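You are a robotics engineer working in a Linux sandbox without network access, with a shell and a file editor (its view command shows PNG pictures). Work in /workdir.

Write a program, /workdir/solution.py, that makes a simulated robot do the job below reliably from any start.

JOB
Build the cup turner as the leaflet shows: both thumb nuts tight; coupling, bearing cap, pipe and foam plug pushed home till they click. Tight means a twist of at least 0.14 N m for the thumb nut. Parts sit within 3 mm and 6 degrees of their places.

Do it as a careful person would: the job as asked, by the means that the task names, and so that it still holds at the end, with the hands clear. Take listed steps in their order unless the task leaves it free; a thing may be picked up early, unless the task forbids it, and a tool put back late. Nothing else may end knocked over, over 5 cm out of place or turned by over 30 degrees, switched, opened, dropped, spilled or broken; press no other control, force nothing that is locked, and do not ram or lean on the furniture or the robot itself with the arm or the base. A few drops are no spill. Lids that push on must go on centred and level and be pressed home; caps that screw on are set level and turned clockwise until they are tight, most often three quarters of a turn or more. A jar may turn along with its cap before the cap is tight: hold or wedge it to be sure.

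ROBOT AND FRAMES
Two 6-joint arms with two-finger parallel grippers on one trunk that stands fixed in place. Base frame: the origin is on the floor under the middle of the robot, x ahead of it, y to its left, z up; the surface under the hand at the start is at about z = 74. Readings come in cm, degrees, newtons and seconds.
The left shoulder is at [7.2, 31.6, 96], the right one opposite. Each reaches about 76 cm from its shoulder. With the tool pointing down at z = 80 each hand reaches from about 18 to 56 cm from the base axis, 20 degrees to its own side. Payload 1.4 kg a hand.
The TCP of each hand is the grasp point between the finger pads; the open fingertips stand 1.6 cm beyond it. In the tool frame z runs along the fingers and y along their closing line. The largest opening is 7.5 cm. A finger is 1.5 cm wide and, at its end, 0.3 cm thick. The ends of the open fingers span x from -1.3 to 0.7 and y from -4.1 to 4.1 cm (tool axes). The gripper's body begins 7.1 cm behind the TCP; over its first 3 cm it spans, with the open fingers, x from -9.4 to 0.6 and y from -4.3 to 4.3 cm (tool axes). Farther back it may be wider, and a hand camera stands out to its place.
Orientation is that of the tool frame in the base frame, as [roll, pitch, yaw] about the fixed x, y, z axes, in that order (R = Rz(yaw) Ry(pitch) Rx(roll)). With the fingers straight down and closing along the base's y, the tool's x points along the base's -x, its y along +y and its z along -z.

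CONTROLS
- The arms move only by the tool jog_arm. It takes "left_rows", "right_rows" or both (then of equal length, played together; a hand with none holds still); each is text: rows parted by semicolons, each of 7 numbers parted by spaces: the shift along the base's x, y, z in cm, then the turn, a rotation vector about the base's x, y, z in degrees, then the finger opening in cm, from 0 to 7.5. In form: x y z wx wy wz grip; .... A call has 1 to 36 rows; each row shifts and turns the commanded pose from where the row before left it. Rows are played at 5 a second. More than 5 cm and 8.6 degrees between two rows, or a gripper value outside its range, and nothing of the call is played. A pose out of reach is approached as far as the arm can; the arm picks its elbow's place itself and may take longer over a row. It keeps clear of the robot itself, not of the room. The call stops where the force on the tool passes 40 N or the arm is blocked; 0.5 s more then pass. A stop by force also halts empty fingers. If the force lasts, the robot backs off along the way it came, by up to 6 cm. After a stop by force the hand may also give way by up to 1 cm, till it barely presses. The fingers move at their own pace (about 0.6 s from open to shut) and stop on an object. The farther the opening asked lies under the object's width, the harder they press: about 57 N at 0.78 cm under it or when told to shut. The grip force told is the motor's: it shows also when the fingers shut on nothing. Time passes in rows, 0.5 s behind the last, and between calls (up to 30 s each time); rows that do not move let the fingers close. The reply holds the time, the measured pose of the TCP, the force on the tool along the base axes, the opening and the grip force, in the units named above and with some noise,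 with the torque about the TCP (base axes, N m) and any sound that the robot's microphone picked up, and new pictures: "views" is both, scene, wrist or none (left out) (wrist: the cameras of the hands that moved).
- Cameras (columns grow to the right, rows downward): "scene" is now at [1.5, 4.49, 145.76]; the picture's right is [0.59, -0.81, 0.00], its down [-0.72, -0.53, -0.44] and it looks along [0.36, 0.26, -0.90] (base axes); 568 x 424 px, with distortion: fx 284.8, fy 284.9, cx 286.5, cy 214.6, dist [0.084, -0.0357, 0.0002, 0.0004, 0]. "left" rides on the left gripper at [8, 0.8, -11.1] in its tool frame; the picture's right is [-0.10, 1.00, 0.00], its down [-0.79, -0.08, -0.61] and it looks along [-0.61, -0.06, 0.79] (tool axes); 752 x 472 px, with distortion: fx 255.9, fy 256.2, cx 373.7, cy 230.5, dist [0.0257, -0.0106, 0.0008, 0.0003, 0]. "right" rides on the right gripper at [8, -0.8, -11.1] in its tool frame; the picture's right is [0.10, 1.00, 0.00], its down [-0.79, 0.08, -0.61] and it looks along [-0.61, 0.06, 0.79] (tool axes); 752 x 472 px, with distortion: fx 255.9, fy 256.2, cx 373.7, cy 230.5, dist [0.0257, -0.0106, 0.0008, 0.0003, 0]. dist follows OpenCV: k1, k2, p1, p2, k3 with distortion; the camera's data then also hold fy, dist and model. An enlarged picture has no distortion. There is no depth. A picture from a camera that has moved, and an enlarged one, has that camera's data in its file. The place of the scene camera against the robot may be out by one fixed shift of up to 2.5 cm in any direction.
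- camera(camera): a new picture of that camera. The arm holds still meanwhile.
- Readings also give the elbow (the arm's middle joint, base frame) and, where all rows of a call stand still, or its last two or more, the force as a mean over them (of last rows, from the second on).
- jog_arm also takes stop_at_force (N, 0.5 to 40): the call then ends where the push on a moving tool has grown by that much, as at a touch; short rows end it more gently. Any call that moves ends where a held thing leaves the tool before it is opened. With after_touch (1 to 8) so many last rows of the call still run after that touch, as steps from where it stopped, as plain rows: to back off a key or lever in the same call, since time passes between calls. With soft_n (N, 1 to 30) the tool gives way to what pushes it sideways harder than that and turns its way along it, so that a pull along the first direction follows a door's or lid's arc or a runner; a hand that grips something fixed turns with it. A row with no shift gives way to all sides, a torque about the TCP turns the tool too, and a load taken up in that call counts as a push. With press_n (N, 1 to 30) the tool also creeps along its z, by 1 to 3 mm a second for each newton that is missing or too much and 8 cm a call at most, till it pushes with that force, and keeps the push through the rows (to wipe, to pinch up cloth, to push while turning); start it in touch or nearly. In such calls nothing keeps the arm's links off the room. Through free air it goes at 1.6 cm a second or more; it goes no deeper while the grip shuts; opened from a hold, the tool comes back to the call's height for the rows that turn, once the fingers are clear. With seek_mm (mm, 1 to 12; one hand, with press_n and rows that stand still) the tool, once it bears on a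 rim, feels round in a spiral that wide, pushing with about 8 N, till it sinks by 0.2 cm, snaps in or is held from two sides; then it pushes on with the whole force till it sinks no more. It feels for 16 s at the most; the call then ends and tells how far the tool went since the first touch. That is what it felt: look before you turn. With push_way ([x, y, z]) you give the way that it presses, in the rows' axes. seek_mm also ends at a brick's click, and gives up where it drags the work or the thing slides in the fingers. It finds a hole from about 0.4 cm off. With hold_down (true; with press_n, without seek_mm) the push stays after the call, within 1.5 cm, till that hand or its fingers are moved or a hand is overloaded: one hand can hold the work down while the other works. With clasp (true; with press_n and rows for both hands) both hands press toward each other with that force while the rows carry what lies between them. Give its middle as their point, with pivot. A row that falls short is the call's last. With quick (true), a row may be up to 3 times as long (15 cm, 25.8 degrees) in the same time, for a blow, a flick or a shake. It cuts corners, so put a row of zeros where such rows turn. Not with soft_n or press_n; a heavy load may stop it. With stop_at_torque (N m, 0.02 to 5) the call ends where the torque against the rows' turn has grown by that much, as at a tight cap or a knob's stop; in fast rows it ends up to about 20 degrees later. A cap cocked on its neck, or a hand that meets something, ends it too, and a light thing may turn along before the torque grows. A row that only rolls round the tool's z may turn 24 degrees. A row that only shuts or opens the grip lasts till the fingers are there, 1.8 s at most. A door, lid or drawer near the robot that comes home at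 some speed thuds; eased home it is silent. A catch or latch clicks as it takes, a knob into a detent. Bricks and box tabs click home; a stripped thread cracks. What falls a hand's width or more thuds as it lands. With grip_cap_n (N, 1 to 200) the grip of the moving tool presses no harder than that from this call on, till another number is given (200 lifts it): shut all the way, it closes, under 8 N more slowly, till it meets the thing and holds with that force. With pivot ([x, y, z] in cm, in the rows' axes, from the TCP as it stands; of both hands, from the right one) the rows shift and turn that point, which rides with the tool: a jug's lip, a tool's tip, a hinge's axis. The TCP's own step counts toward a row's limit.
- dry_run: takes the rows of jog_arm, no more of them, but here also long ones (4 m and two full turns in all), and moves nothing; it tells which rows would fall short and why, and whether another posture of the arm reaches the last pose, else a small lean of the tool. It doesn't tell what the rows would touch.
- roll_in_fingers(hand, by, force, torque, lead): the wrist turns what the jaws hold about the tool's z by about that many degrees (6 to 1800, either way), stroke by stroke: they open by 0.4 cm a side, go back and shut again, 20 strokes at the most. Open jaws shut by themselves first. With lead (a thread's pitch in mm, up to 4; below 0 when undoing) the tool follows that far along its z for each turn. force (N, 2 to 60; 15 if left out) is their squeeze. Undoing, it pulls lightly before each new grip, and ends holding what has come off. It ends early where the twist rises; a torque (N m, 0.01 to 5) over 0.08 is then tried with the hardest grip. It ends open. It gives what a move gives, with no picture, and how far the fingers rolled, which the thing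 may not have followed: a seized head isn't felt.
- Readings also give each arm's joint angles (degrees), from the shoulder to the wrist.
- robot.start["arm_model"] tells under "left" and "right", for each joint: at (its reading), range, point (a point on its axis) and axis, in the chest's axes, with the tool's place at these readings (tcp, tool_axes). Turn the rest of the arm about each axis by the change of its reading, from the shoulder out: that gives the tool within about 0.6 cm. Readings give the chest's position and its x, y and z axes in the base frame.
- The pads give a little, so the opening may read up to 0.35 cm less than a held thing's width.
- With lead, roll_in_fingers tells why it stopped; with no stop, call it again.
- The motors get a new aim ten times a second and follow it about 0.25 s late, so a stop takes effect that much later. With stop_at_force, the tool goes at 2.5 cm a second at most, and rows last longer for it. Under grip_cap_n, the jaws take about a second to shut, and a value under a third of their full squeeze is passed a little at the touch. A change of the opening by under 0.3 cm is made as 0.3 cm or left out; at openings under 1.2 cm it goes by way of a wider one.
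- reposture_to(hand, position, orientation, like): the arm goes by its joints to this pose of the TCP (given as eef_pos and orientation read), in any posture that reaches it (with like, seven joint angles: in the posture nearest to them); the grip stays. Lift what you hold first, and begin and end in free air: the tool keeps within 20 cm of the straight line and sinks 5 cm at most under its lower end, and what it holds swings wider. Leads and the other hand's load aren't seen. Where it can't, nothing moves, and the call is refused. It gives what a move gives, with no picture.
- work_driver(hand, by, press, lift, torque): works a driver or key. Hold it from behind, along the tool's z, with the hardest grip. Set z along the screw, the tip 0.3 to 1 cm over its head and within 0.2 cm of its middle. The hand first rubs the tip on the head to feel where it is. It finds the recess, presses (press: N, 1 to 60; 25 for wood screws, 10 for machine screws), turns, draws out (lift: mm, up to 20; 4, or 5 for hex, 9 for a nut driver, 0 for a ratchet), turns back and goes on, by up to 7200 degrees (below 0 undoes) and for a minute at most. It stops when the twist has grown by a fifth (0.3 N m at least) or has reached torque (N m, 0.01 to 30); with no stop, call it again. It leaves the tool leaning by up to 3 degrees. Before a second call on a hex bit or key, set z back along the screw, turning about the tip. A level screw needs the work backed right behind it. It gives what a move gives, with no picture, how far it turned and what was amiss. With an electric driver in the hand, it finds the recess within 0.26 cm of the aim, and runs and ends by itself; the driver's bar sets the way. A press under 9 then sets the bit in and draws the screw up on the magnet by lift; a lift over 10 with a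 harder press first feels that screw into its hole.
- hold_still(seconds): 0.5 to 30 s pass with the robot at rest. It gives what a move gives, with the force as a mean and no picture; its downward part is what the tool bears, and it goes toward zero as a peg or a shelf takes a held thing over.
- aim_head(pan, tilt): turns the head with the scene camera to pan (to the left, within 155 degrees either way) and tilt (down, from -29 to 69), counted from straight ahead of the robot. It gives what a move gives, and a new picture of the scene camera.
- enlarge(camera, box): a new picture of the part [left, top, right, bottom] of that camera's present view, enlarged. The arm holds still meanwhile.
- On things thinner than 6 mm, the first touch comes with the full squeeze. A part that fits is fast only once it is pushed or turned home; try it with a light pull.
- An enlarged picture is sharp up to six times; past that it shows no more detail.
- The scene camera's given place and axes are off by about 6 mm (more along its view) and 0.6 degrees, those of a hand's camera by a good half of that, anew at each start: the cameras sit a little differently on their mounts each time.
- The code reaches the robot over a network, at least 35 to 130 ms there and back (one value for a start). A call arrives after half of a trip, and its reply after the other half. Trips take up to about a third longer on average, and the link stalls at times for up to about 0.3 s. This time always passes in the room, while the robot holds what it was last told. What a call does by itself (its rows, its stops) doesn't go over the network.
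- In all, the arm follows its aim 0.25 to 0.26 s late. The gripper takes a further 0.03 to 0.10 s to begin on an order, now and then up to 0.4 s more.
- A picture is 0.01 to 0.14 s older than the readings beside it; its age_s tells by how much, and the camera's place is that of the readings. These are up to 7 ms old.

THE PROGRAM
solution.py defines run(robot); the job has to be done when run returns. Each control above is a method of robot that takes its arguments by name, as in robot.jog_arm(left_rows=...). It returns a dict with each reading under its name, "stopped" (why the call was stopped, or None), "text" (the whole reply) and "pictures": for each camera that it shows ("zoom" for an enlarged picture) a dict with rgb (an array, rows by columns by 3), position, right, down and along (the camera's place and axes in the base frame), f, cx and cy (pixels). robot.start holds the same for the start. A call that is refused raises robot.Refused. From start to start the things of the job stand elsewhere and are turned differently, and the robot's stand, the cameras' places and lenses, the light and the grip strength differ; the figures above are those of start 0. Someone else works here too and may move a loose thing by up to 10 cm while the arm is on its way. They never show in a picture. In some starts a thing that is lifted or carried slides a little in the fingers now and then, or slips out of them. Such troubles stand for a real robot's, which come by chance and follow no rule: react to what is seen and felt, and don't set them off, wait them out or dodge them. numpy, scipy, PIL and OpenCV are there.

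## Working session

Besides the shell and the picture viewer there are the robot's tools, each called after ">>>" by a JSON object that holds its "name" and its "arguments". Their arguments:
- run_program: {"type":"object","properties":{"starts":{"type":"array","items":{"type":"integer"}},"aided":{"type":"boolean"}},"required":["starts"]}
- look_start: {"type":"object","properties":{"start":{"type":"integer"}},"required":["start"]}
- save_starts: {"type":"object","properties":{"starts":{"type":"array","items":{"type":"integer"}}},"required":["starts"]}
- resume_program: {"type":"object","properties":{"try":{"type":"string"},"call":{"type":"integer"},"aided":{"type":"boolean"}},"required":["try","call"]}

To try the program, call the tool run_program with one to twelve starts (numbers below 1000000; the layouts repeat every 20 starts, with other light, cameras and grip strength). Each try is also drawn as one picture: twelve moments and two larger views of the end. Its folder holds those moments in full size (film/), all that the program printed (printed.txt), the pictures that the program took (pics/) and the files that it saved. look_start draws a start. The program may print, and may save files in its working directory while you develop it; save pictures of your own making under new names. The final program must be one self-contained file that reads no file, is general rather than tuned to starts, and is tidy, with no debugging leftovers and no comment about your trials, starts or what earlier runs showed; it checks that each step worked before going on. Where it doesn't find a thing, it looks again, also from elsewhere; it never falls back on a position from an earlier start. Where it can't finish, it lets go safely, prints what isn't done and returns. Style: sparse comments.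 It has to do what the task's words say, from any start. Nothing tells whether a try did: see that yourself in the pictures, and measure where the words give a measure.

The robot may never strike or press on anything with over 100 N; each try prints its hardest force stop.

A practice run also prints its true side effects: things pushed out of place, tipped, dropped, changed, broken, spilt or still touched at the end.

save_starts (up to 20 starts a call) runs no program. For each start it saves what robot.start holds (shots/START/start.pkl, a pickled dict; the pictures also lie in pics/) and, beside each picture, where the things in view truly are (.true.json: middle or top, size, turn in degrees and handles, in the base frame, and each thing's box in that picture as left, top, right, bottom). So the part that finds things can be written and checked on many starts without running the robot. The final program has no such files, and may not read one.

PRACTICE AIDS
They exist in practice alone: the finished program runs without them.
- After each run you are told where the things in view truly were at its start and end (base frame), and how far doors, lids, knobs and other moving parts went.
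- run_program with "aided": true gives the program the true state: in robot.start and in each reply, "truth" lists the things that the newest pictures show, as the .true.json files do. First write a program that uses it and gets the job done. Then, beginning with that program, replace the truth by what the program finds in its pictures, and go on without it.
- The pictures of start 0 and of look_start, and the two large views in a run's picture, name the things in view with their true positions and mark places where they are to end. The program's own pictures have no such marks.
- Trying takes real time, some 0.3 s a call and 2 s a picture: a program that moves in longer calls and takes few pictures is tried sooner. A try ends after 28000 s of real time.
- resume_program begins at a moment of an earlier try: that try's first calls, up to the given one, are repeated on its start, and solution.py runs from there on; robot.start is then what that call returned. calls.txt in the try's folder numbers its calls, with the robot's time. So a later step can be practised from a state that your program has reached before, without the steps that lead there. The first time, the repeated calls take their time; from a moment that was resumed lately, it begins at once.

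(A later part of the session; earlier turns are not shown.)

```bash
cd /workdir; cat src/a_geom.py src/c_parts.py
```

```text
"""Builds the cup turner.

Models of the parts are fitted to the pictures. One Kalman filter holds the poses of all things together with the
errors of the arms and cameras, so a held part can be brought onto its place by sight.
Lengths are in cm, angles in degrees, and poses are 4x4 matrices.
"""
import contextlib
import functools
import itertools
from collections import namedtuple

import cv2
import numpy as np
from scipy.ndimage import gaussian_filter1d
from scipy.spatial.transform import Rotation

X, Y, Z = np.eye(3)
SAME = np.eye(4)
CUBE = np.array(list(itertools.product((-1, 1), repeat=3)))
RAD = np.pi / 180
norm = np.linalg.norm
inv = np.linalg.inv


class Trouble(Exception):
    """A step did not work out."""


# ---------------------------------------------------------------- geometry

def unit(v):
    return np.asarray(v, float) / (norm(v, axis=-1, keepdims=True) + 1e-12)


def rot(vector):
    return cv2.Rodrigues(np.asarray(vector, float) * RAD)[0]


def pose(p=(0, 0, 0), R=np.eye(3)):
    T = np.eye(4)
    T[:3, 3], T[:3, :3] = p, R
    return T


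def turn(vector):
    return pose(R=rot(vector))


def about(axis, degrees):
    """Turns about a coordinate axis, one for each angle."""
    a = np.asarray(degrees) * RAD
    T = np.tile(SAME, a.shape + (1, 1))
    i, j = (axis + 1) % 3, (axis + 2) % 3
    T[..., i, i] = T[..., j, j] = np.cos(a)
    T[..., j, i], T[..., i, j] = np.sin(a), -np.sin(a)
    return T


def apply(T, points):
    return np.asarray(points, float) @ T[:3, :3].T + T[:3, 3]


def gap(A, B):
    """Shift and turn that lead from pose A to pose B, in their common axes."""
    return np.r_[B[:3, 3] - A[:3, 3], Rotation.from_matrix(B[:3, :3] @ A[:3, :3].T).as_rotvec(degrees=True)]


def nudged(T, step):
    return pose(T[:3, 3] + step[:3], rot(step[3:]) @ T[:3, :3])


def shifted(T, shift):
    T = T.copy()
    T[..., :3, 3] += shift
    return T


def angle(a, b):
    return np.arccos(np.clip((unit(a) * unit(b)).sum(-1), -1, 1)) / RAD


def between(a, b):
    """The smallest rotation that takes direction a to direction b."""
    axis = np.cross(a, b)
    if norm(axis) < 1e-9:
        axis = np.cross(a, np.eye(3)[np.argmin(np.abs(a))])
    return rot(unit(axis) * angle(a, b))


def heading(v):
    return np.arctan2(v[1], v[0]) / RAD


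def wrap(a, period=360):
    return (a + period / 2) % period - period / 2


def skew(v):
    return np.array([[0, -v[2], v[1]], [v[2], 0, -v[0]], [-v[1], v[0], 0]])


def spread(shift, turns):
    return np.r_[np.broadcast_to(shift, 3), np.broadcast_to(turns, 3)]


# ---------------------------------------------------------------- the parts, each with x along the pipe and z up

LEVEL = pose(R=[[0, 0, 1], [1, 0, 0], [0, 1, 0]])
HALF_TURN = about(2, [0, 180])
ANY_ROLL = about(0, np.arange(0, 360, 15))
Grip = namedtuple('Grip', 'T width cost opening', defaults=[0, None])


def grips(point, closing, width, depths=(0.5,), cost=0.0):
    """Tool poses all round a closing line; depths tell how far beyond the TCP that line lies."""
    start = pose(point, between(Y, closing))
    return [Grip(start @ T @ flip @ pose((0, 0, -depth)), width, cost + 0.6 * k)
            for T in about(1, np.arange(0, 360, 15)) for flip in HALF_TURN for k, depth in enumerate(depths)]


def rest(up, height):
    return pose((0, 0, height), between(up, Z))


class Shape:
    """twins: turns that change nothing. rests: the ways it can lie. top: the height at which others may lie on it."""

    def __init__(self, mesh, blocks, rests, holds=(), twins=(SAME,), colour='grey', painted=None, top=0):
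        self.mesh, self.blocks, self.rests, self.colour, self.top = mesh, blocks, rests, colour, top
        self.grips, self.twins = list(holds), np.array(twins)
        self.balls = balls(mesh.surface(max(1.0, mesh.radius / 4)), 0.0)
        self.painted = mesh.corners if painted is None else painted
        self.blob = np.sqrt(np.prod(np.sort(np.ptp(self.painted, axis=0))[1:])) / 2
        self.level = apply(rests[0], self.painted.mean(0))[2] + 1.5 * (not top)
        self.sunk = apply(rests[0], mesh.corners)[:, 2].min() < -1
        self.stands = [T for T in rests if abs(apply(T, mesh.corners)[:, 2].min()) < 0.2]
        self.lies = self.distinct([yaw @ T for T in rests for yaw in about(2, np.arange(0, 360, 10))], 8)

    def apart(self, A, B):
        """The least angle between the poses A and B, of which there may be many."""
        traces = np.einsum('...ij,kij->...k', np.asarray(B)[..., :3, :3], (A @ self.twins)[:, :3, :3])
        return np.arccos(min((traces.max() - 1) / 2, 1)) / RAD

    def slant(self, T):
        """How far a pose leans from the nearest way to lie."""
        return angle((T @ self.twins)[:, None, 2, :3], np.array(self.rests)[:, 2, :3]).min()

    def distinct(self, poses, degrees):
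        kept = poses[:1]
        for T in poses[1:]:
            if self.apart(T, [U for U in kept if abs(U[2, 3] - T[2, 3]) < 0.3] or [T @ turn(99 * (X + Y + Z))]) > degrees:
                kept.append(T)
        return kept

    def leans(self):
        """Ways to lie aslant, as on the edge of a board."""
        slants = [turn(a * axis) for axis in (X, Y) for a in (-18, 18, -40, 40)[:2 + 2 * (self.mesh.radius < 2)]]
        poses = [yaw @ slant @ T for T in self.rests[:3] for slant in slants for yaw in about(2, np.arange(0, 360, 15))]
        return [pose((0, 0, -apply(pose(R=T[:3, :3]), self.mesh.corners)[:, 2].min()), T[:3, :3])
                for T in self.distinct([pose(R=T[:3, :3]) for T in poses], 12)]


def upright(thickness, top, radius, mouth, stud, stud_top):
    half = [(2.3, -1.5), (2.5, -1.3), (2.5, 0), (5, 0), (5, top - 0.4), (4.6, top), (radius + mouth, top),
            (radius, top - mouth)]
    arc = [(radius * np.cos(a), 7.5 - radius * np.sin(a)) for a in np.linspace(0, np.pi, 13)]
    xs, pin = (-thickness / 2, thickness / 2), [(0, top - 0.3), (0.3, top - 0.3), (0.3, stud_top - 0.08),
                                                (0.22, stud_top), (0, stud_top)]
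    mesh = Mesh(prism(half + arc + [(-y, z) for y, z in half[::-1]], *xs, LEVEL),
                *[lathe(pin, pose((0, y, 0)), 16) for y in (-stud, stud)])
    blocks = [block(xs, (-2.5, 2.5), (-1.5, 0)), block(xs, (-5, 5), (0, 7.5 - radius))]
    for s in (-1, 1):
        blocks += [block(xs, (s * radius, s * 5), (0, top)), rod(0.3, top, stud_top, pose((0, s * stud, 0)))]
    prong = (radius + 5) / 2
    holds = grips((0, prong - 0.3, 6.5), X, thickness) + grips((0, prong, 7.5), X, thickness, cost=0.5)
    holds += grips((0, 0, 4.6), X, thickness, cost=-0.5) + grips((0, prong, 8.2), Y, 5 - radius, (0.7,), 3)
    return Shape(mesh, blocks, [SAME, rest(X, thickness / 2), rest(Y, 5)], holds, HALF_TURN, 'wood')


def beam(width, length, height, holes, top_radius, low_radius, colour):
    size = [(-v / 2, v / 2) for v in (width, length, height)]
    rings = [(np.array([0, y, s * height / 2]), s * Z, r)
             for y in (-holes, holes) for s, r in ((1, top_radius), (-1, low_radius))]
    holds = grips((0, 0, 0), X, width, (1.1, 1.4)) + grips((0, 0, 0), Z, height, (1.1, 1.4), 1)
    for axis, size_across in ((X, width), (Z, height)):
        holds += grips((0, 0.27 * length, 0), axis, size_across, (1.1, 1.4), 2.5)
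    rests = [rest(Z, height / 2), rest(X, width / 2)] + [rest(-Z, height / 2)] * (top_radius != low_radius)
    return Shape(Mesh(box(*size), rings=rings), [block(*size)], rests, holds, HALF_TURN, colour)


def make_base():
    hollows = [((-12.45, -10.55), (-2.55, 2.55), 1.7), ((-1.15, 0.15), (-2.55, 2.55), 1.7),
               ((2.89, 14.09), (-2.92, 2.92), 0.4)]
    blocks = [block((-15, 15), (s * 2.9, s * 6), (0, 2.1)) for s in (-1, 1)]
    for x0, x1, top in ((-15, -12.45, 2.1), (-12.45, -10.55, 0.4), (-10.55, 2.89, 2.1), (2.89, 15, 1.7)):
        blocks.append(block((x0, x1), (-3, 3), (0, top)))
    return Shape(Mesh(plate((-15, 15), (-6, 6), (0.3, 2.1), hollows)), blocks, [SAME], colour='wood', top=2.1)


def make_motor():
    body = [(0, -1.2), (2.7, -1.2), (2.7, -1.03), (2.46, -1.03), (2.46, 1.16), (0, 1.16)]
    shaft = [(0, 1), (0.35, 1), (0.35, 2.7), (0.25, 2.8), (0, 2.8)]
    ears = [((0.99, 1.16), ys, (-0.58, 0.58)) for ys in ((2.42, 3.3), (-3.3, -2.42))]
    mesh = Mesh(lathe(body, LEVEL), lathe(shaft, LEVEL, 20), *[box(*ear) for ear in ears])
    blocks = [rod(2.46, -1.2, 1.16, LEVEL), rod(2.7, -1.2, -1.03, LEVEL), rod(0.35, 1, 2.8, LEVEL)]
    holds = grips((-0.02, 0, 1.5), X, 2.36, (0.6, 0.9)) + grips((-0.2, 0, 0), Z, 5.4, (0.8,), 3)
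    rests = [pose((0, 0, 3.2)), rest(X, 1.2)] + [pose((0, 0, 2.55), rot(6 * Y) @ rot(roll * X)) for roll in (0, -45, 45)]
    return Shape(mesh, blocks + [block(*ear) for ear in ears], rests, holds, about(0, [0, 180]))


def make_nut():
    profile = [(0, -0.65), (0.75, -0.65), (0.75, -0.2), (1.12, -0.2), (1.12, 0.59), (1.06, 0.65), (0, 0.65)]
    mesh = Mesh(lathe(profile), rings=[(0.65 * Z, Z, 0.34), (-0.65 * Z, -Z, 0.43)])
    return Shape(mesh, [rod(1.1, -0.2, 0.65), rod(0.75, -0.65, 0)], [rest(Z, 0.65), rest(-Z, 0.65), rest(X, 1.1)],
                 grips((0, 0, 0.22), Y, 2.2, (0.85, 1.15)), about(2, np.arange(0, 360, 15)), 'gold')


def make_coupling():
    profile = [(0, -0.6), (0.37, -0.6), (0.37, -1.65), (0.52, -1.8), (1.25, -1.8), (1.35, -1.7), (1.35, 1.8),
               (1.25, 1.8), (1.1, 1.65), (1.1, 0), (0, 0)]
    return Shape(Mesh(lathe(profile, LEVEL)), [rod(1.35, -1.8, 1.8, LEVEL)],
                 [rest(Z, 1.35), rest(X, 1.8), rest(-X, 1.8)], grips((0.3, 0, 0), Y, 2.7, (0.6, 0.9)), ANY_ROLL)


def make_bush():
    half = [(1.14, -0.76), (1.29, -0.91), (1.8, -0.91), (1.8, -0.66), (1.45, -0.66)]
    profile = half + [(r, -z) for r, z in half[::-1]] + half[:1]
    holds = grips((0, 0, 0.9), X, 1.82) + grips((0, 0, 0), Y, 3.6, (0.9,), 3)
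    return Shape(Mesh(lathe(profile, LEVEL)), [rod(1.8, -0.91, 0.91, LEVEL)], [rest(Z, 1.8), rest(X, 0.91)], holds,
                 [a @ b for a in ANY_ROLL for b in HALF_TURN])


def make_pipe():
    profile = [(0.8, -10), (0.97, -10), (1.07, -9.9), (1.07, 9.9), (0.97, 10), (0.8, 10), (0.8, -10)]
    band = [(1.02, 2.7), (1.075, 2.7), (1.075, 5.7), (1.02, 5.7)]
    holds = grips((1, 0, 0), Y, 2.14, (0.7, 1.0)) + grips((4, 0, 0), Y, 2.14, (0.7, 1.0), 1.5)
    return Shape(Mesh(lathe(profile, LEVEL, 28), lathe(band, LEVEL, 28)), [rod(1.07, -10, 10, LEVEL)],
                 [rest(Z, 1.07)], holds, ANY_ROLL, 'blue', Mesh(lathe(band, LEVEL, 12)).corners)


def make_foam():
    profile = [(0, 1.2), (1.09, 1.2), (1.09, -2.6), (1.29, -2.8), (2.7, -2.8), (2.9, -2.6), (2.9, 1.6), (2.4, 2.8),
               (0, 2.8)]
    holds = [Grip(pose((0, 0, 2.9), rot(90 * Z) @ rot(180 * Y)) @ flip, 5.6, 0) for flip in HALF_TURN]
    return Shape(Mesh(lathe(profile, LEVEL)), [rod(2.9, -2.8, 2.8, LEVEL)], [rest(Z, 2.9), rest(X, 2.8), rest(-X, 2.8)],
                 holds, ANY_ROLL, 'green')


def make_tray():
    size = (-5.5, 5.5), (-2.8, 2.8), (-0.9, 0.9)
    holds = grips((0, 0, 0.2), Y, 5.6, (0.9, 1.2)) + grips((3, 0, 0.2), Y, 5.6, (0.9, 1.2), 1.5)
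    holds += grips((0, 1.8, 0), Z, 1.8, cost=4) + grips((5.35, 0, 0.45), X, 0.3, (0.95,), 4)
    holds += grips((0, 2.65, 0.45), Y, 0.3, (0.95,), 2.5) + grips((2.5, 2.65, 0.45), Y, 0.3, (0.95,), 3.5)
    holds += grips((-2.5, 2.65, 0.45), Y, 0.3, (0.95,), 3.5)
    blocks = [block(*size[:2], (-0.9, -0.55))]
    for s in (-1, 1):
        blocks += [block((s * 5.2, s * 5.5), *size[1:]), block(size[0], (s * 2.5, s * 2.8), size[2])]
    return Shape(Mesh(plate(*size, [((-5.2, 5.2), (-2.5, 2.5), 1.45)])), blocks,
                 [rest(Z, 0.9), rest(-Z, 0.9), rest(Y, 2.8)], holds, HALF_TURN, 'pink')


def make_board():
    size = (-12, 12), (-14, 14), (0, 1.8)
    return Shape(Mesh(box(*size)), [block(*size)], [SAME], twins=HALF_TURN, colour='dark', top=1.8)


def make_leaflet():
    lean = turn(-29 * X)
    sheet = Mesh([apply(lean, face) for face in box((-21, 21), (0, 0.05), (1.1, 30.8))])
    shape = Shape(sheet, carried([block((-22, 22), (-0.5, 12), (0, 31.5))], lean), [SAME], colour='print')
    shape.lies = list(about(2, np.arange(-130, -49, 5)))
    return shape


def make_shapes():
    board, nut = make_board(), make_nut()
    return {
        'base': make_base(), 'leaflet': make_leaflet(), 'first board': board, 'second board': board,
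        'pipe upright': upright(1.2, 9.0, 1.5, 0.1, 3.0, 10.0),
        'motor upright': upright(1.8, 9.85, 2.53, 0.2, 3.7, 12.05),
        'motor': make_motor(), 'pipe': make_pipe(), 'foam plug': make_foam(), 'coupling': make_coupling(),
        'bush': make_bush(), 'drip tray': make_tray(), 'bearing cap': beam(1.2, 8, 1.4, 3.0, 0.31, 0.41, 'red'),
        'clamp bar': beam(1.8, 10, 1.2, 3.7, 0.36, 0.36, 'brown'), 'first nut': nut, 'second nut': nut,
    }
```

```bash
cd /workdir; cat src/e_arm.py src/f_scene.py
```

```text
# ---------------------------------------------------------------- the arms

LOW, HIGH = np.array([-148, -88, 2, -88, 2, -118]), np.array([173, 118, 165, 88, 178, 118])
TOOL, BACK_OFF = pose((4.4, 0, 16.64)), pose((0, 0, -4.5))
STIFFNESS = np.array([1.4, 1.4, 1.4, 0.18, 0.18, 0.18])  # N m for each degree that a joint is short of its aim
FRICTION = np.array([0.25, 0.8, 0.4, 0.55, 0.45, 0.35])
SLACK = np.array([0.05, 0.07, 0.09, 0.12, 0.14, 0.2])
WIDEST, TIP = 7.5, 1.52
TRUNK = Solids([block((-20, 16.8), (-43.7, 43.7), (78.4, 86.6)), rod(7, 60, 150)]
               + [rod(6.6, 80, 107, pose((6, y, 0))) for y in (-30, 30)])
# Cross-sections of a finger: z, x of the back edge, and y of the inner and outer face
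FINGER = [(1.28, -0.45, -0.03, 0.24), (0.98, -0.75, -0.02, 0.37), (0.08, -1.77, 0.03, 0.53), (-1.12, -2.81, 0.1, 0.72),
          (-2.32, -3.86, 0.16, 1.19), (-3.92, -5.5, 0.24, 1.85), (-5, -9.2, 0.3, 2.28), (-5.52, -9.2, 0.33, 2.49),
          (-6.3, -9.2, 0.37, 2.47)]


def finger(sign):
    rings = []
    for z, back, inner, outer in FINGER[::-1]:
        front = 0.52 if z > 1 else 0.63 - 0.01 * z
        rings.append(np.array([(back, inner, z), (front, inner, z), (front, outer, z), (back, outer, z)]))
    faces = [rings[0][::-1], rings[-1]]
    faces += [np.array([p[i - 1], p[i], q[i], q[i - 1]]) for p, q in zip(rings, rings[1:]) for i in range(4)]
    return Mesh([(face * (1, sign, 1))[::sign] for face in faces])


class Arm(Node):
    """The true pose of a TCP. Its unknowns are the joints' offsets, their sag, and their slack of the moment."""

    def __init__(self, robot, side, belief):
        super().__init__()
        self.robot, self.side, self.belief = robot, side, belief
        self.sign = s = -1 if side == 'left' else 1
        self.shoulder = np.array([6, -30 * s, 96])
        self.joints = [(self.shoulder, 2, s, 0), ((2, 0, 0), 1, 1, 0), ((0, 0, 26.4), 1, 1, 0),
                       ((-6, 0, 24.5), 1, 1, 0), ((0, 0, 7.4), 0, s, 90), ((0, 0, 0), 2, s, 0)]
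        self.errors = np.r_[np.zeros(6), 0.5, 0.5, 0.3, np.zeros(6)]
        self.q, self.held, self.exit, self.order = None, None, None, WIDEST
        belief.reset(self, np.r_[1.6, 1.6, 1.6, 2.5, 2.5, 3.2, 0.6, 0.6, 0.6, SLACK])
        self.read(robot.start)
        self.aim = self.q
        mount = camera_pose({'position': (8, -0.8 * s, -11.1), 'right': (0.098 * s, 0.995, 0),
                             'down': (-0.786, 0.0775 * s, -0.613), 'along': (-0.61, 0.06 * s, 0.79)})
        self.camera = Node(self, mount)
        belief.reset(self.camera, spread(0.32, 0.3))
        self.fingers = {k: finger(k) for k in (1, -1)}
        self.finger_balls = {k: balls(mesh.surface(1.3), 0.0) for k, mesh in self.fingers.items()}
        for rows in self.finger_balls.values():
            rows[:, 3] = np.clip(-0.06 * rows[:, 2], 0, None)
            rows[rows[:, 2] > 1.2, 2] = TIP
        self.body_blocks = [block((-9.5, 0.9), (-4.7, 4.7), (-9.3, -6.3)), rod(3.2, -21, -9, pose((-4.4, 0, 0))),
                            block((-2, 8), (-1.2, 1.2), (-15.5, -11.5))]
        self.body_blocks += carried([block((-1.6, 1.6), (-1.6, 1.6), (-3, 0))], mount)
        self.body = Mesh(box((-9.5, 0.9), (-4.9, 4.9), (-9.3, -6.35)), box((-7.4, -1.4), (-3, 3), (-21, -9)))
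        self.body_balls = np.concatenate([
            balls(Mesh(box((-9.2, 0.6), (-4.4, 4.4), (-9, -6.6))).surface(2.6), 0.8),
            balls([(-4.4, 0, z) for z in (-11, -14, -17)], 4.2), balls(apply(mount, [(0, 0, -1.3)]), 2.9),
            balls([(x, 0, -13.5) for x in (1, 3.5, 6)], 1.8)])
        # Links as (joint, from, to, radius)
        self.links = [(1, (0, 0, 8), (0, 0, 26.4), 5.5), (2, (-4, 0, 0), (-6, 0, 24.5), 4.8),
                      (3, (0, 0, 0), (0, 0, 7.4), 4.5), (3, (0, 0, 7.4), (-6.5, 0, 7.4), 4.2)]

    def frames(self, q):
        T, out = SAME, []
        for k, (offset, axis, sign, zero) in enumerate(self.joints):
            T = T @ shifted(about(axis, sign * (q[..., k] - zero)), offset)
            out.append(T)
        return out

    def forward(self, q):
        return self.frames(q)[-1] @ TOOL

    def inverse(self, T):
        """Joint angles for tool poses; not a number where the pose is too far."""
        wrist = T @ inv(TOOL)
        x, y, z = np.moveaxis(wrist[..., :3, 3] - self.shoulder, -1, 0)
        swing = np.arctan2(y, x) / RAD
        M = about(2, -swing) @ wrist
        pitch = np.arctan2(M[..., 0, 2], M[..., 2, 2]) % (2 * np.pi)
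        u, v, forearm = np.hypot(x, y) - 2 - 7.4 * np.sin(pitch), z - 7.4 * np.cos(pitch), np.hypot(6, 24.5)
        cosine = (u * u + v * v - 26.4 ** 2 - forearm ** 2) / (2 * 26.4 * forearm)
        bend = np.arccos(np.where(np.abs(cosine) < 1, cosine, np.nan))
        upper = (np.arctan2(u, v) - np.arctan2(forearm * np.sin(bend), 26.4 + forearm * np.cos(bend))) / RAD
        elbow = (bend + np.arctan2(6, 24.5)) / RAD
        return np.stack([self.sign * swing, upper, elbow, pitch / RAD - upper - elbow,
                         90 - self.sign * np.arcsin(np.clip(M[..., 1, 2], -1, 1)) / RAD,
                         self.sign * np.arctan2(M[..., 1, 0], M[..., 1, 1]) / RAD], -1)

    def error_slopes(self, q):
        """How the unknowns add to the joint readings; sag goes with each joint's lever."""
        levers = np.sin(np.cumsum(q[..., 1:4], -1) * RAD) * (1.0, 0.9, 0.7)
        S = np.tile(np.c_[np.eye(6), np.zeros((6, 3)), np.eye(6)], q.shape[:-1] + (1, 1))
        S[..., [1, 2, 3], [6, 7, 8]] = np.cumsum(levers[..., ::-1], -1)[..., ::-1] - (1.5, 0.9, 0.1)
        return S

    def true(self, q):
        return q + self.error_slopes(q) @ self.errors

    def readings_for(self, T):
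        true = self.inverse(T)
        return true - self.error_slopes(true - self.errors[:6]) @ self.errors

    def ease(self, T):
        """How far the joints stay from their limits, and the elbow from being straight."""
        q = self.readings_for(T)
        return np.nan_to_num(np.minimum(np.minimum(q - LOW, HIGH - q).min(-1), q[..., 2] - 26), nan=-99)

    def play(self):
        return np.r_[np.zeros(9), 2 * SLACK]

    def estimate(self):
        return self.errors

    def correct(self, estimate, step):
        self.errors = estimate + step
        self.local = self.forward(self.true(self.q))

    def twists(self):
        columns = []
        for T, (_, axis, sign, _) in zip(self.frames(self.true(self.q)), self.joints):
            columns.append(np.r_[np.cross(T[:3, 3], T[:3, axis]) * RAD, T[:3, axis]] * sign)
        return np.array(columns).T @ self.error_slopes(self.q)

    def read(self, reply):
        R = Rotation.from_euler('xyz', reply[self.side + '_orientation'], degrees=True).as_matrix()
        q = self.inverse(pose(reply[self.side + '_eef_pos'], R))
        if np.isnan(q).any():
            q = np.delete(reply[self.side + '_joint angles'], 2)
        keep = 1 if self.q is None else np.exp(-norm(q - self.q) / 25)
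        self.belief.fade(self.slot[9:], keep, SLACK)
        self.q, self.opening = q, reply[self.side + '_gripper_width']
        self.force, self.moment = np.array(reply[self.side + '_ft_force']), np.array(reply[self.side + '_moment'])
        self.correct(self.errors * np.r_[np.ones(9), np.full(6, keep)], 0)

    def finger_items(self):
        return [Item(mesh, self, pose((0, k * self.opening / 2, 0))) for k, mesh in self.fingers.items()]

    def hand_balls(self, opening):
        fingers = [rows + (0, k * opening / 2, 0, 0) for k, rows in self.finger_balls.items()]
        return np.concatenate(fingers + [self.body_balls])

    def link_balls(self, q):
        frames = self.frames(q)
        return np.concatenate([balls(apply(frames[k], np.linspace(a, b, int(norm(np.subtract(a, b)) / 5) + 2)), r)
                               for k, a, b, r in self.links])

    def hand_blocks(self, opening):
        hand, levels, half = list(self.body_blocks), (TIP, 1, 0.55, 0.1, -0.5, -1.1, -2.3, -3.9, -6.3), opening / 2
        zs, backs, _, outers = np.array(FINGER[::-1]).T
        for k, (upper, lower) in itertools.product((1, -1), zip(levels, levels[1:])):
            across = k * half, k * (half + np.interp(lower, zs, outers))
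            hand.append(block((np.interp(lower, zs, backs), 0.65), across, (lower, upper)))
        return hand

    @functools.cache
    def outline(self, opening):
        return Solids(self.hand_blocks(opening))

    def link_blocks(self, q):
        frames = self.frames(q)
        return [rod(r - 0.7, -3, norm(np.subtract(b, a)) + 3, frames[k] @ pose(a, between(Z, np.subtract(b, a))))
                for k, a, b, r in self.links]

    def blocks(self):
        return carried(self.hand_blocks(self.opening), self.T) + self.link_blocks(self.true(self.q))

    def line(self, T, pace=1.0, start=None):
        """Joint readings along a straight move to the pose T, in steps of about pace."""
        start = self.T if start is None else start
        step = gap(start, T)
        n = int(max(norm(step[:3]), norm(step[3:]) / 2.5) / pace) + 1
        return self.readings_for(np.array([nudged(start, step * (k + 1) / n) for k in range(n)]))

    def aims(self, path):
        """Commands for a path of joint readings, each joint led by its friction."""
        last, way, out = self.q, np.zeros(6), []
        for q in path:
            moves = np.abs(q - last) > 0.15
            way = np.where(moves, np.sign(q - last), way)
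            last = np.where(moves, q, last)
            out.append(q + way * FRICTION)
        return out

    def give(self, q, point, force):
        """How far the aims have to lie beyond the joints for a push with that force at that point."""
        torques = [sign * (T[..., :3, axis] * np.cross(point - T[..., :3, 3], force)).sum(-1) / 100
                   for T, (_, axis, sign, _) in zip(self.frames(q), self.joints)]
        return np.stack(torques, -1) / STIFFNESS

    def strides(self, start, aim, length):
        step = gap(self.forward(start), self.forward(aim)) / length
        return int(max(norm(step[:3]) / 4.6, norm(step[3:]) / 8)) + 1

    def rows(self, start, aim, count):
        poses = self.forward(np.linspace(start, aim, count + 1))
        return [' '.join(f'{v:.4f}' for v in (*gap(a, b), min(self.order, WIDEST))) for a, b in zip(poses, poses[1:])]


# ---------------------------------------------------------------- the scene, and looking at it

class Thing(Node):
    def __init__(self, name, shape):
        super().__init__()
        self.name, self.shape, self.item = name, shape, Item(shape.mesh, self)
        self.known = self.doubtful = self.fitted = False
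        self.kit = None

    def corners(self):
        return apply(self.T, self.shape.mesh.corners)

    def middle(self):
        return apply(self.T, self.shape.mesh.middle)

    def placed(self):
        return self.known and (not isinstance(self.parent, Thing) or self.parent.placed())

    def play(self):
        """How far it may have given way since it was last seen."""
        if isinstance(self.parent, Arm):
            return np.array([0.3, 0.03, 0.3, 1, 6, 1])
        if self.fitted:
            return np.array([0.08, 0.03, 0.05, 0.3, 2.5, 0.3]) if 'upright' in self.name else spread(0.1, 1.5)
        return np.array([0.3, 0.3, 0.03, 0.3, 0.3, 12 / self.shape.mesh.radius]) * ('board' not in self.name)


class Scene:
    def __init__(self, robot):
        self.robot, self.belief, self.sounds = robot, Belief(), ''
        self.left, self.right = self.arms = [Arm(robot, side, self.belief) for side in ('left', 'right')]
        self.table = Node(local=pose((35, 20, 74)))
        self.belief.reset(self.table, (0, 0, 0.3, 0.05, 0.05, 0))
        trunk = Node()
        self.belief.reset(trunk, spread(1.2, 0))
        self.head = Node(Node(trunk, camera_pose(robot.start['pictures']['scene'])))
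        self.belief.reset(self.head, spread((0.6, 0.6, 0.9), 0.6))
        self.cameras = {'scene': self.head, 'left': self.left.camera, 'right': self.right.camera}
        self.lenses = {name: Picture(robot.start['pictures'][name], node) for name, node in self.cameras.items()}
        for lens in self.lenses.values():
            lens.balance()
        self.things = {name: Thing(name, shape) for name, shape in make_shapes().items()}
        for thing in self.things.values():
            self.belief.reset(thing, np.zeros(6))
        self.plate = Item(Mesh(box((-10, 16.5), (-43, 43.3), (84, 86))), Node())
        self.limbs = [Mesh(lathe([(0, -3), (r, -3), (r, norm(np.subtract(b, a)) + 3), (0, norm(np.subtract(b, a)) + 3)],
                                 pose(a, between(Z, np.subtract(b, a))), 8)) for _, a, b, r in self.left.links]

    def call(self, name, **arguments):
        reply = getattr(self.robot, name)(**arguments)
        self.sounds += reply.get('heard') or ''
        if 'left_eef_pos' in reply:
            for arm in self.arms:
                arm.read(reply)
        return reply

    def known(self):
        return [thing for thing in self.things.values() if thing.placed()]

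    def supports(self):
        return [thing for thing in self.known() if thing.shape.top]

    def boards(self):
        return [thing for thing in self.supports() if thing.name != 'base']

    def span(self):
        """How far the place of work reaches to the right and to the left."""
        ys = [board.T[1, 3] for board in self.boards()]
        if len(ys) < 2:
            ys = [self.robot.start[arm.side + '_eef_pos'][1] for arm in self.arms]
        return min(ys) - 24, max(ys) + 27

    def front(self):
        """An x from which on there is sure to be table."""
        return max([board.corners()[:, 0].min() for board in self.boards()], default=18)

    def put(self, thing, parent, T, sigma):
        """Sets the belief about a thing anew; sigma is in the parent's axes."""
        thing.parent, thing.local, thing.known = parent, inv(parent.T) @ T, True
        self.belief.reset(thing, sigma)

    def attach(self, thing, parent, keep, sigma):
        """Lets a thing ride with another node; keep tells which of its six unknowns carry over."""
        T = thing.T
        J = np.kron(np.eye(2), parent.T[:3, :3].T) @ self.belief.slopes(thing, parent, T[:3, 3])
        self.belief.recast(thing, np.diag(keep) @ J)
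        self.belief.loosen(thing, sigma)
        thing.parent, thing.local = parent, inv(parent.T) @ T

    def items(self):
        """All that may be seen or hide something."""
        out = [thing.item for thing in self.known()] + [self.plate]
        for arm in self.arms:
            frames = arm.frames(arm.true(arm.q))
            out += arm.finger_items() + [Item(arm.body, arm)]
            out += [Item(mesh, Node(local=frames[link[0]])) for mesh, link in zip(self.limbs, arm.links)]
        return out

    def aim_head(self, point):
        way = point - self.head.T[:3, 3]
        tilt = np.clip(angle(way, Z) - 90, -29, 69)
        data = self.call('aim_head', pan=round(heading(point), 1), tilt=round(tilt, 1))['pictures']['scene']
        self.head.parent.local = camera_pose(data)
        self.belief.loosen(self.head, spread(0.02, 0.04))
        return Picture(data, self.head)

    def picture(self, camera, points=None, margin=1.0):
        """A new picture, enlarged so that it just shows the points."""
        lens = self.lenses[camera]
        if points is not None:
            pixels = np.clip(lens.project(points), 0, lens.size)
            border = margin * lens.f[0] / norm(np.mean(points, 0) - lens.node.T[:3, 3])
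            half = max(((np.ptp(pixels, axis=0) / 2 + border) / lens.size).max(), 1 / 12) * lens.size
            if half[0] < 0.42 * lens.size[0]:
                middle = np.clip((pixels.min(0) + pixels.max(0)) / 2, half, lens.size - half)
                box_ = [int(round(v)) for v in (*(middle - half), *(middle + half))]
                return Picture(self.call('enlarge', camera=camera, box=box_)['pictures']['zoom'], lens.node)
        return Picture(self.call('camera', camera=camera)['pictures'][camera], lens.node)

    def close_look(self, camera, point, radius):
        return self.register(self.picture(camera, point + radius * CUBE, 0))

    def in_view(self, camera, point, radius, share=0.6):
        """Whether the camera has a fair sight of what lies around the point."""
        lens = self.lenses[camera]
        local = apply(inv(lens.node.T), point + 0.6 * radius * CUBE * (1, 1, 0.5))
        if local[:, 2].min() < 3 or not lens.inside(lens.pixels(local)).all():
            return False
        return hidden(lens.node.T, self.items(), local - radius * unit(local)).mean() < share

    def register(self, pic):
        """Corrects the belief by a picture; what is not where it should be is sought again a little farther off."""
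        before = self.belief.state()
        first = self.match(pic)
        poor = [n for n, (score, count) in first.items() if isinstance(n, Thing) and score < 0.32 and count >= 25]
        if not poor:
            return first
        after, loose = self.belief.state(), set()
        for node in poor + [pic.node.parent]:
            while isinstance(node, (Thing, Arm)):
                loose.add(node)
                node = node.parent
        self.belief.restore(before)
        for node in loose:
            self.belief.loosen(node, node.play())
        second = self.match(pic)
        gains = {n: second.get(n, (0,))[0] - score for n, (score, count) in first.items() if count >= 25}
        if max(gains[n] for n in poor) > 0.12 and sum(gains.values()) > 0.1:
            return second
        self.belief.restore(after)
        return first

    def refit(self, thing, pic, play=0.25):
        """Corrects the belief by a picture, with ever more play for one thing; tells its agreement and its points."""
        before, best = self.belief.state(), None
        for share in (play, 1.3, 4):
            self.belief.restore(before)
            self.belief.loosen(thing, share * thing.play())
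            score, count = (self.match if best else self.register)(pic).get(thing, (0, 0))
            if not best or score > best[0] + 0.1 and count > 0.6 * best[1]:
                best = score, count, self.belief.state()
            say('      refit', share, score, count) if share > 1 else None
            if best[0] > 0.5 or best[1] == 0:
                break
        self.belief.restore(best[2])
        return best[:2]

    def expect(self, thing, pic, play=0.25):
        """Forgets a thing that should show in the picture and does not."""
        score, count = self.refit(thing, pic, play)
        if count > 15 and score < 0.3 and not isinstance(thing.parent, Arm):
            thing.known = thing.fitted = False
            raise Trouble(f'the {thing.name} is not where it was')

    def match(self, pic):
        """Fits what is known to a picture, the surest first; tells how well each node's edges agree."""
        belief, others, scores = self.belief, self.items(), {}
        todo = [i for i in others if isinstance(i.node, Thing)]
        if pic.node is not self.head and pic.node.parent.opening > 0.8:
            todo += [i for i in others if i.node is pic.node.parent and i.mesh is not i.node.body]
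        while todo:
            tracks = [t for t in (Track(pic, item, others) for item in todo) if t.count >= 10]
            if not tracks:
                break
            blurs = np.array([belief.blur(t) for t in tracks])
            limit = 5 if blurs.min() < 5 else 1.7 * blurs.min()
            batch, todo = ([t for t, b in zip(tracks, blurs) if (b <= limit) == near] for near in (True, False))
            items, todo, before = [t.item for t in batch], [t.item for t in todo], belief.state()
            reach = np.clip(2.5 * blurs[blurs <= limit].max(), 3, 12)
            trials = []
            for step in [None] if limit == 5 else belief.leads(pic, batch, int(min(12 + 3 * limit, 120))):
                fitted = belief.fit(pic, items, others, reach, step)
                trials.append((agreement(fitted)[0], step, fitted, {i.node: agreement(fitted, i.node) for i in items},
                               belief.state()))
                belief.restore(before)
            _, step, fitted, found, after = max(trials, key=lambda trial: trial[0])
            good = [i for i in items if found[i.node][0] > (0.3 if step is None else 0.38)]
            if len(good) == len(items):
                belief.restore(after)
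            elif good:
                belief.fit(pic, good, others, reach, step)
            scores.update(found)
        return scores
```

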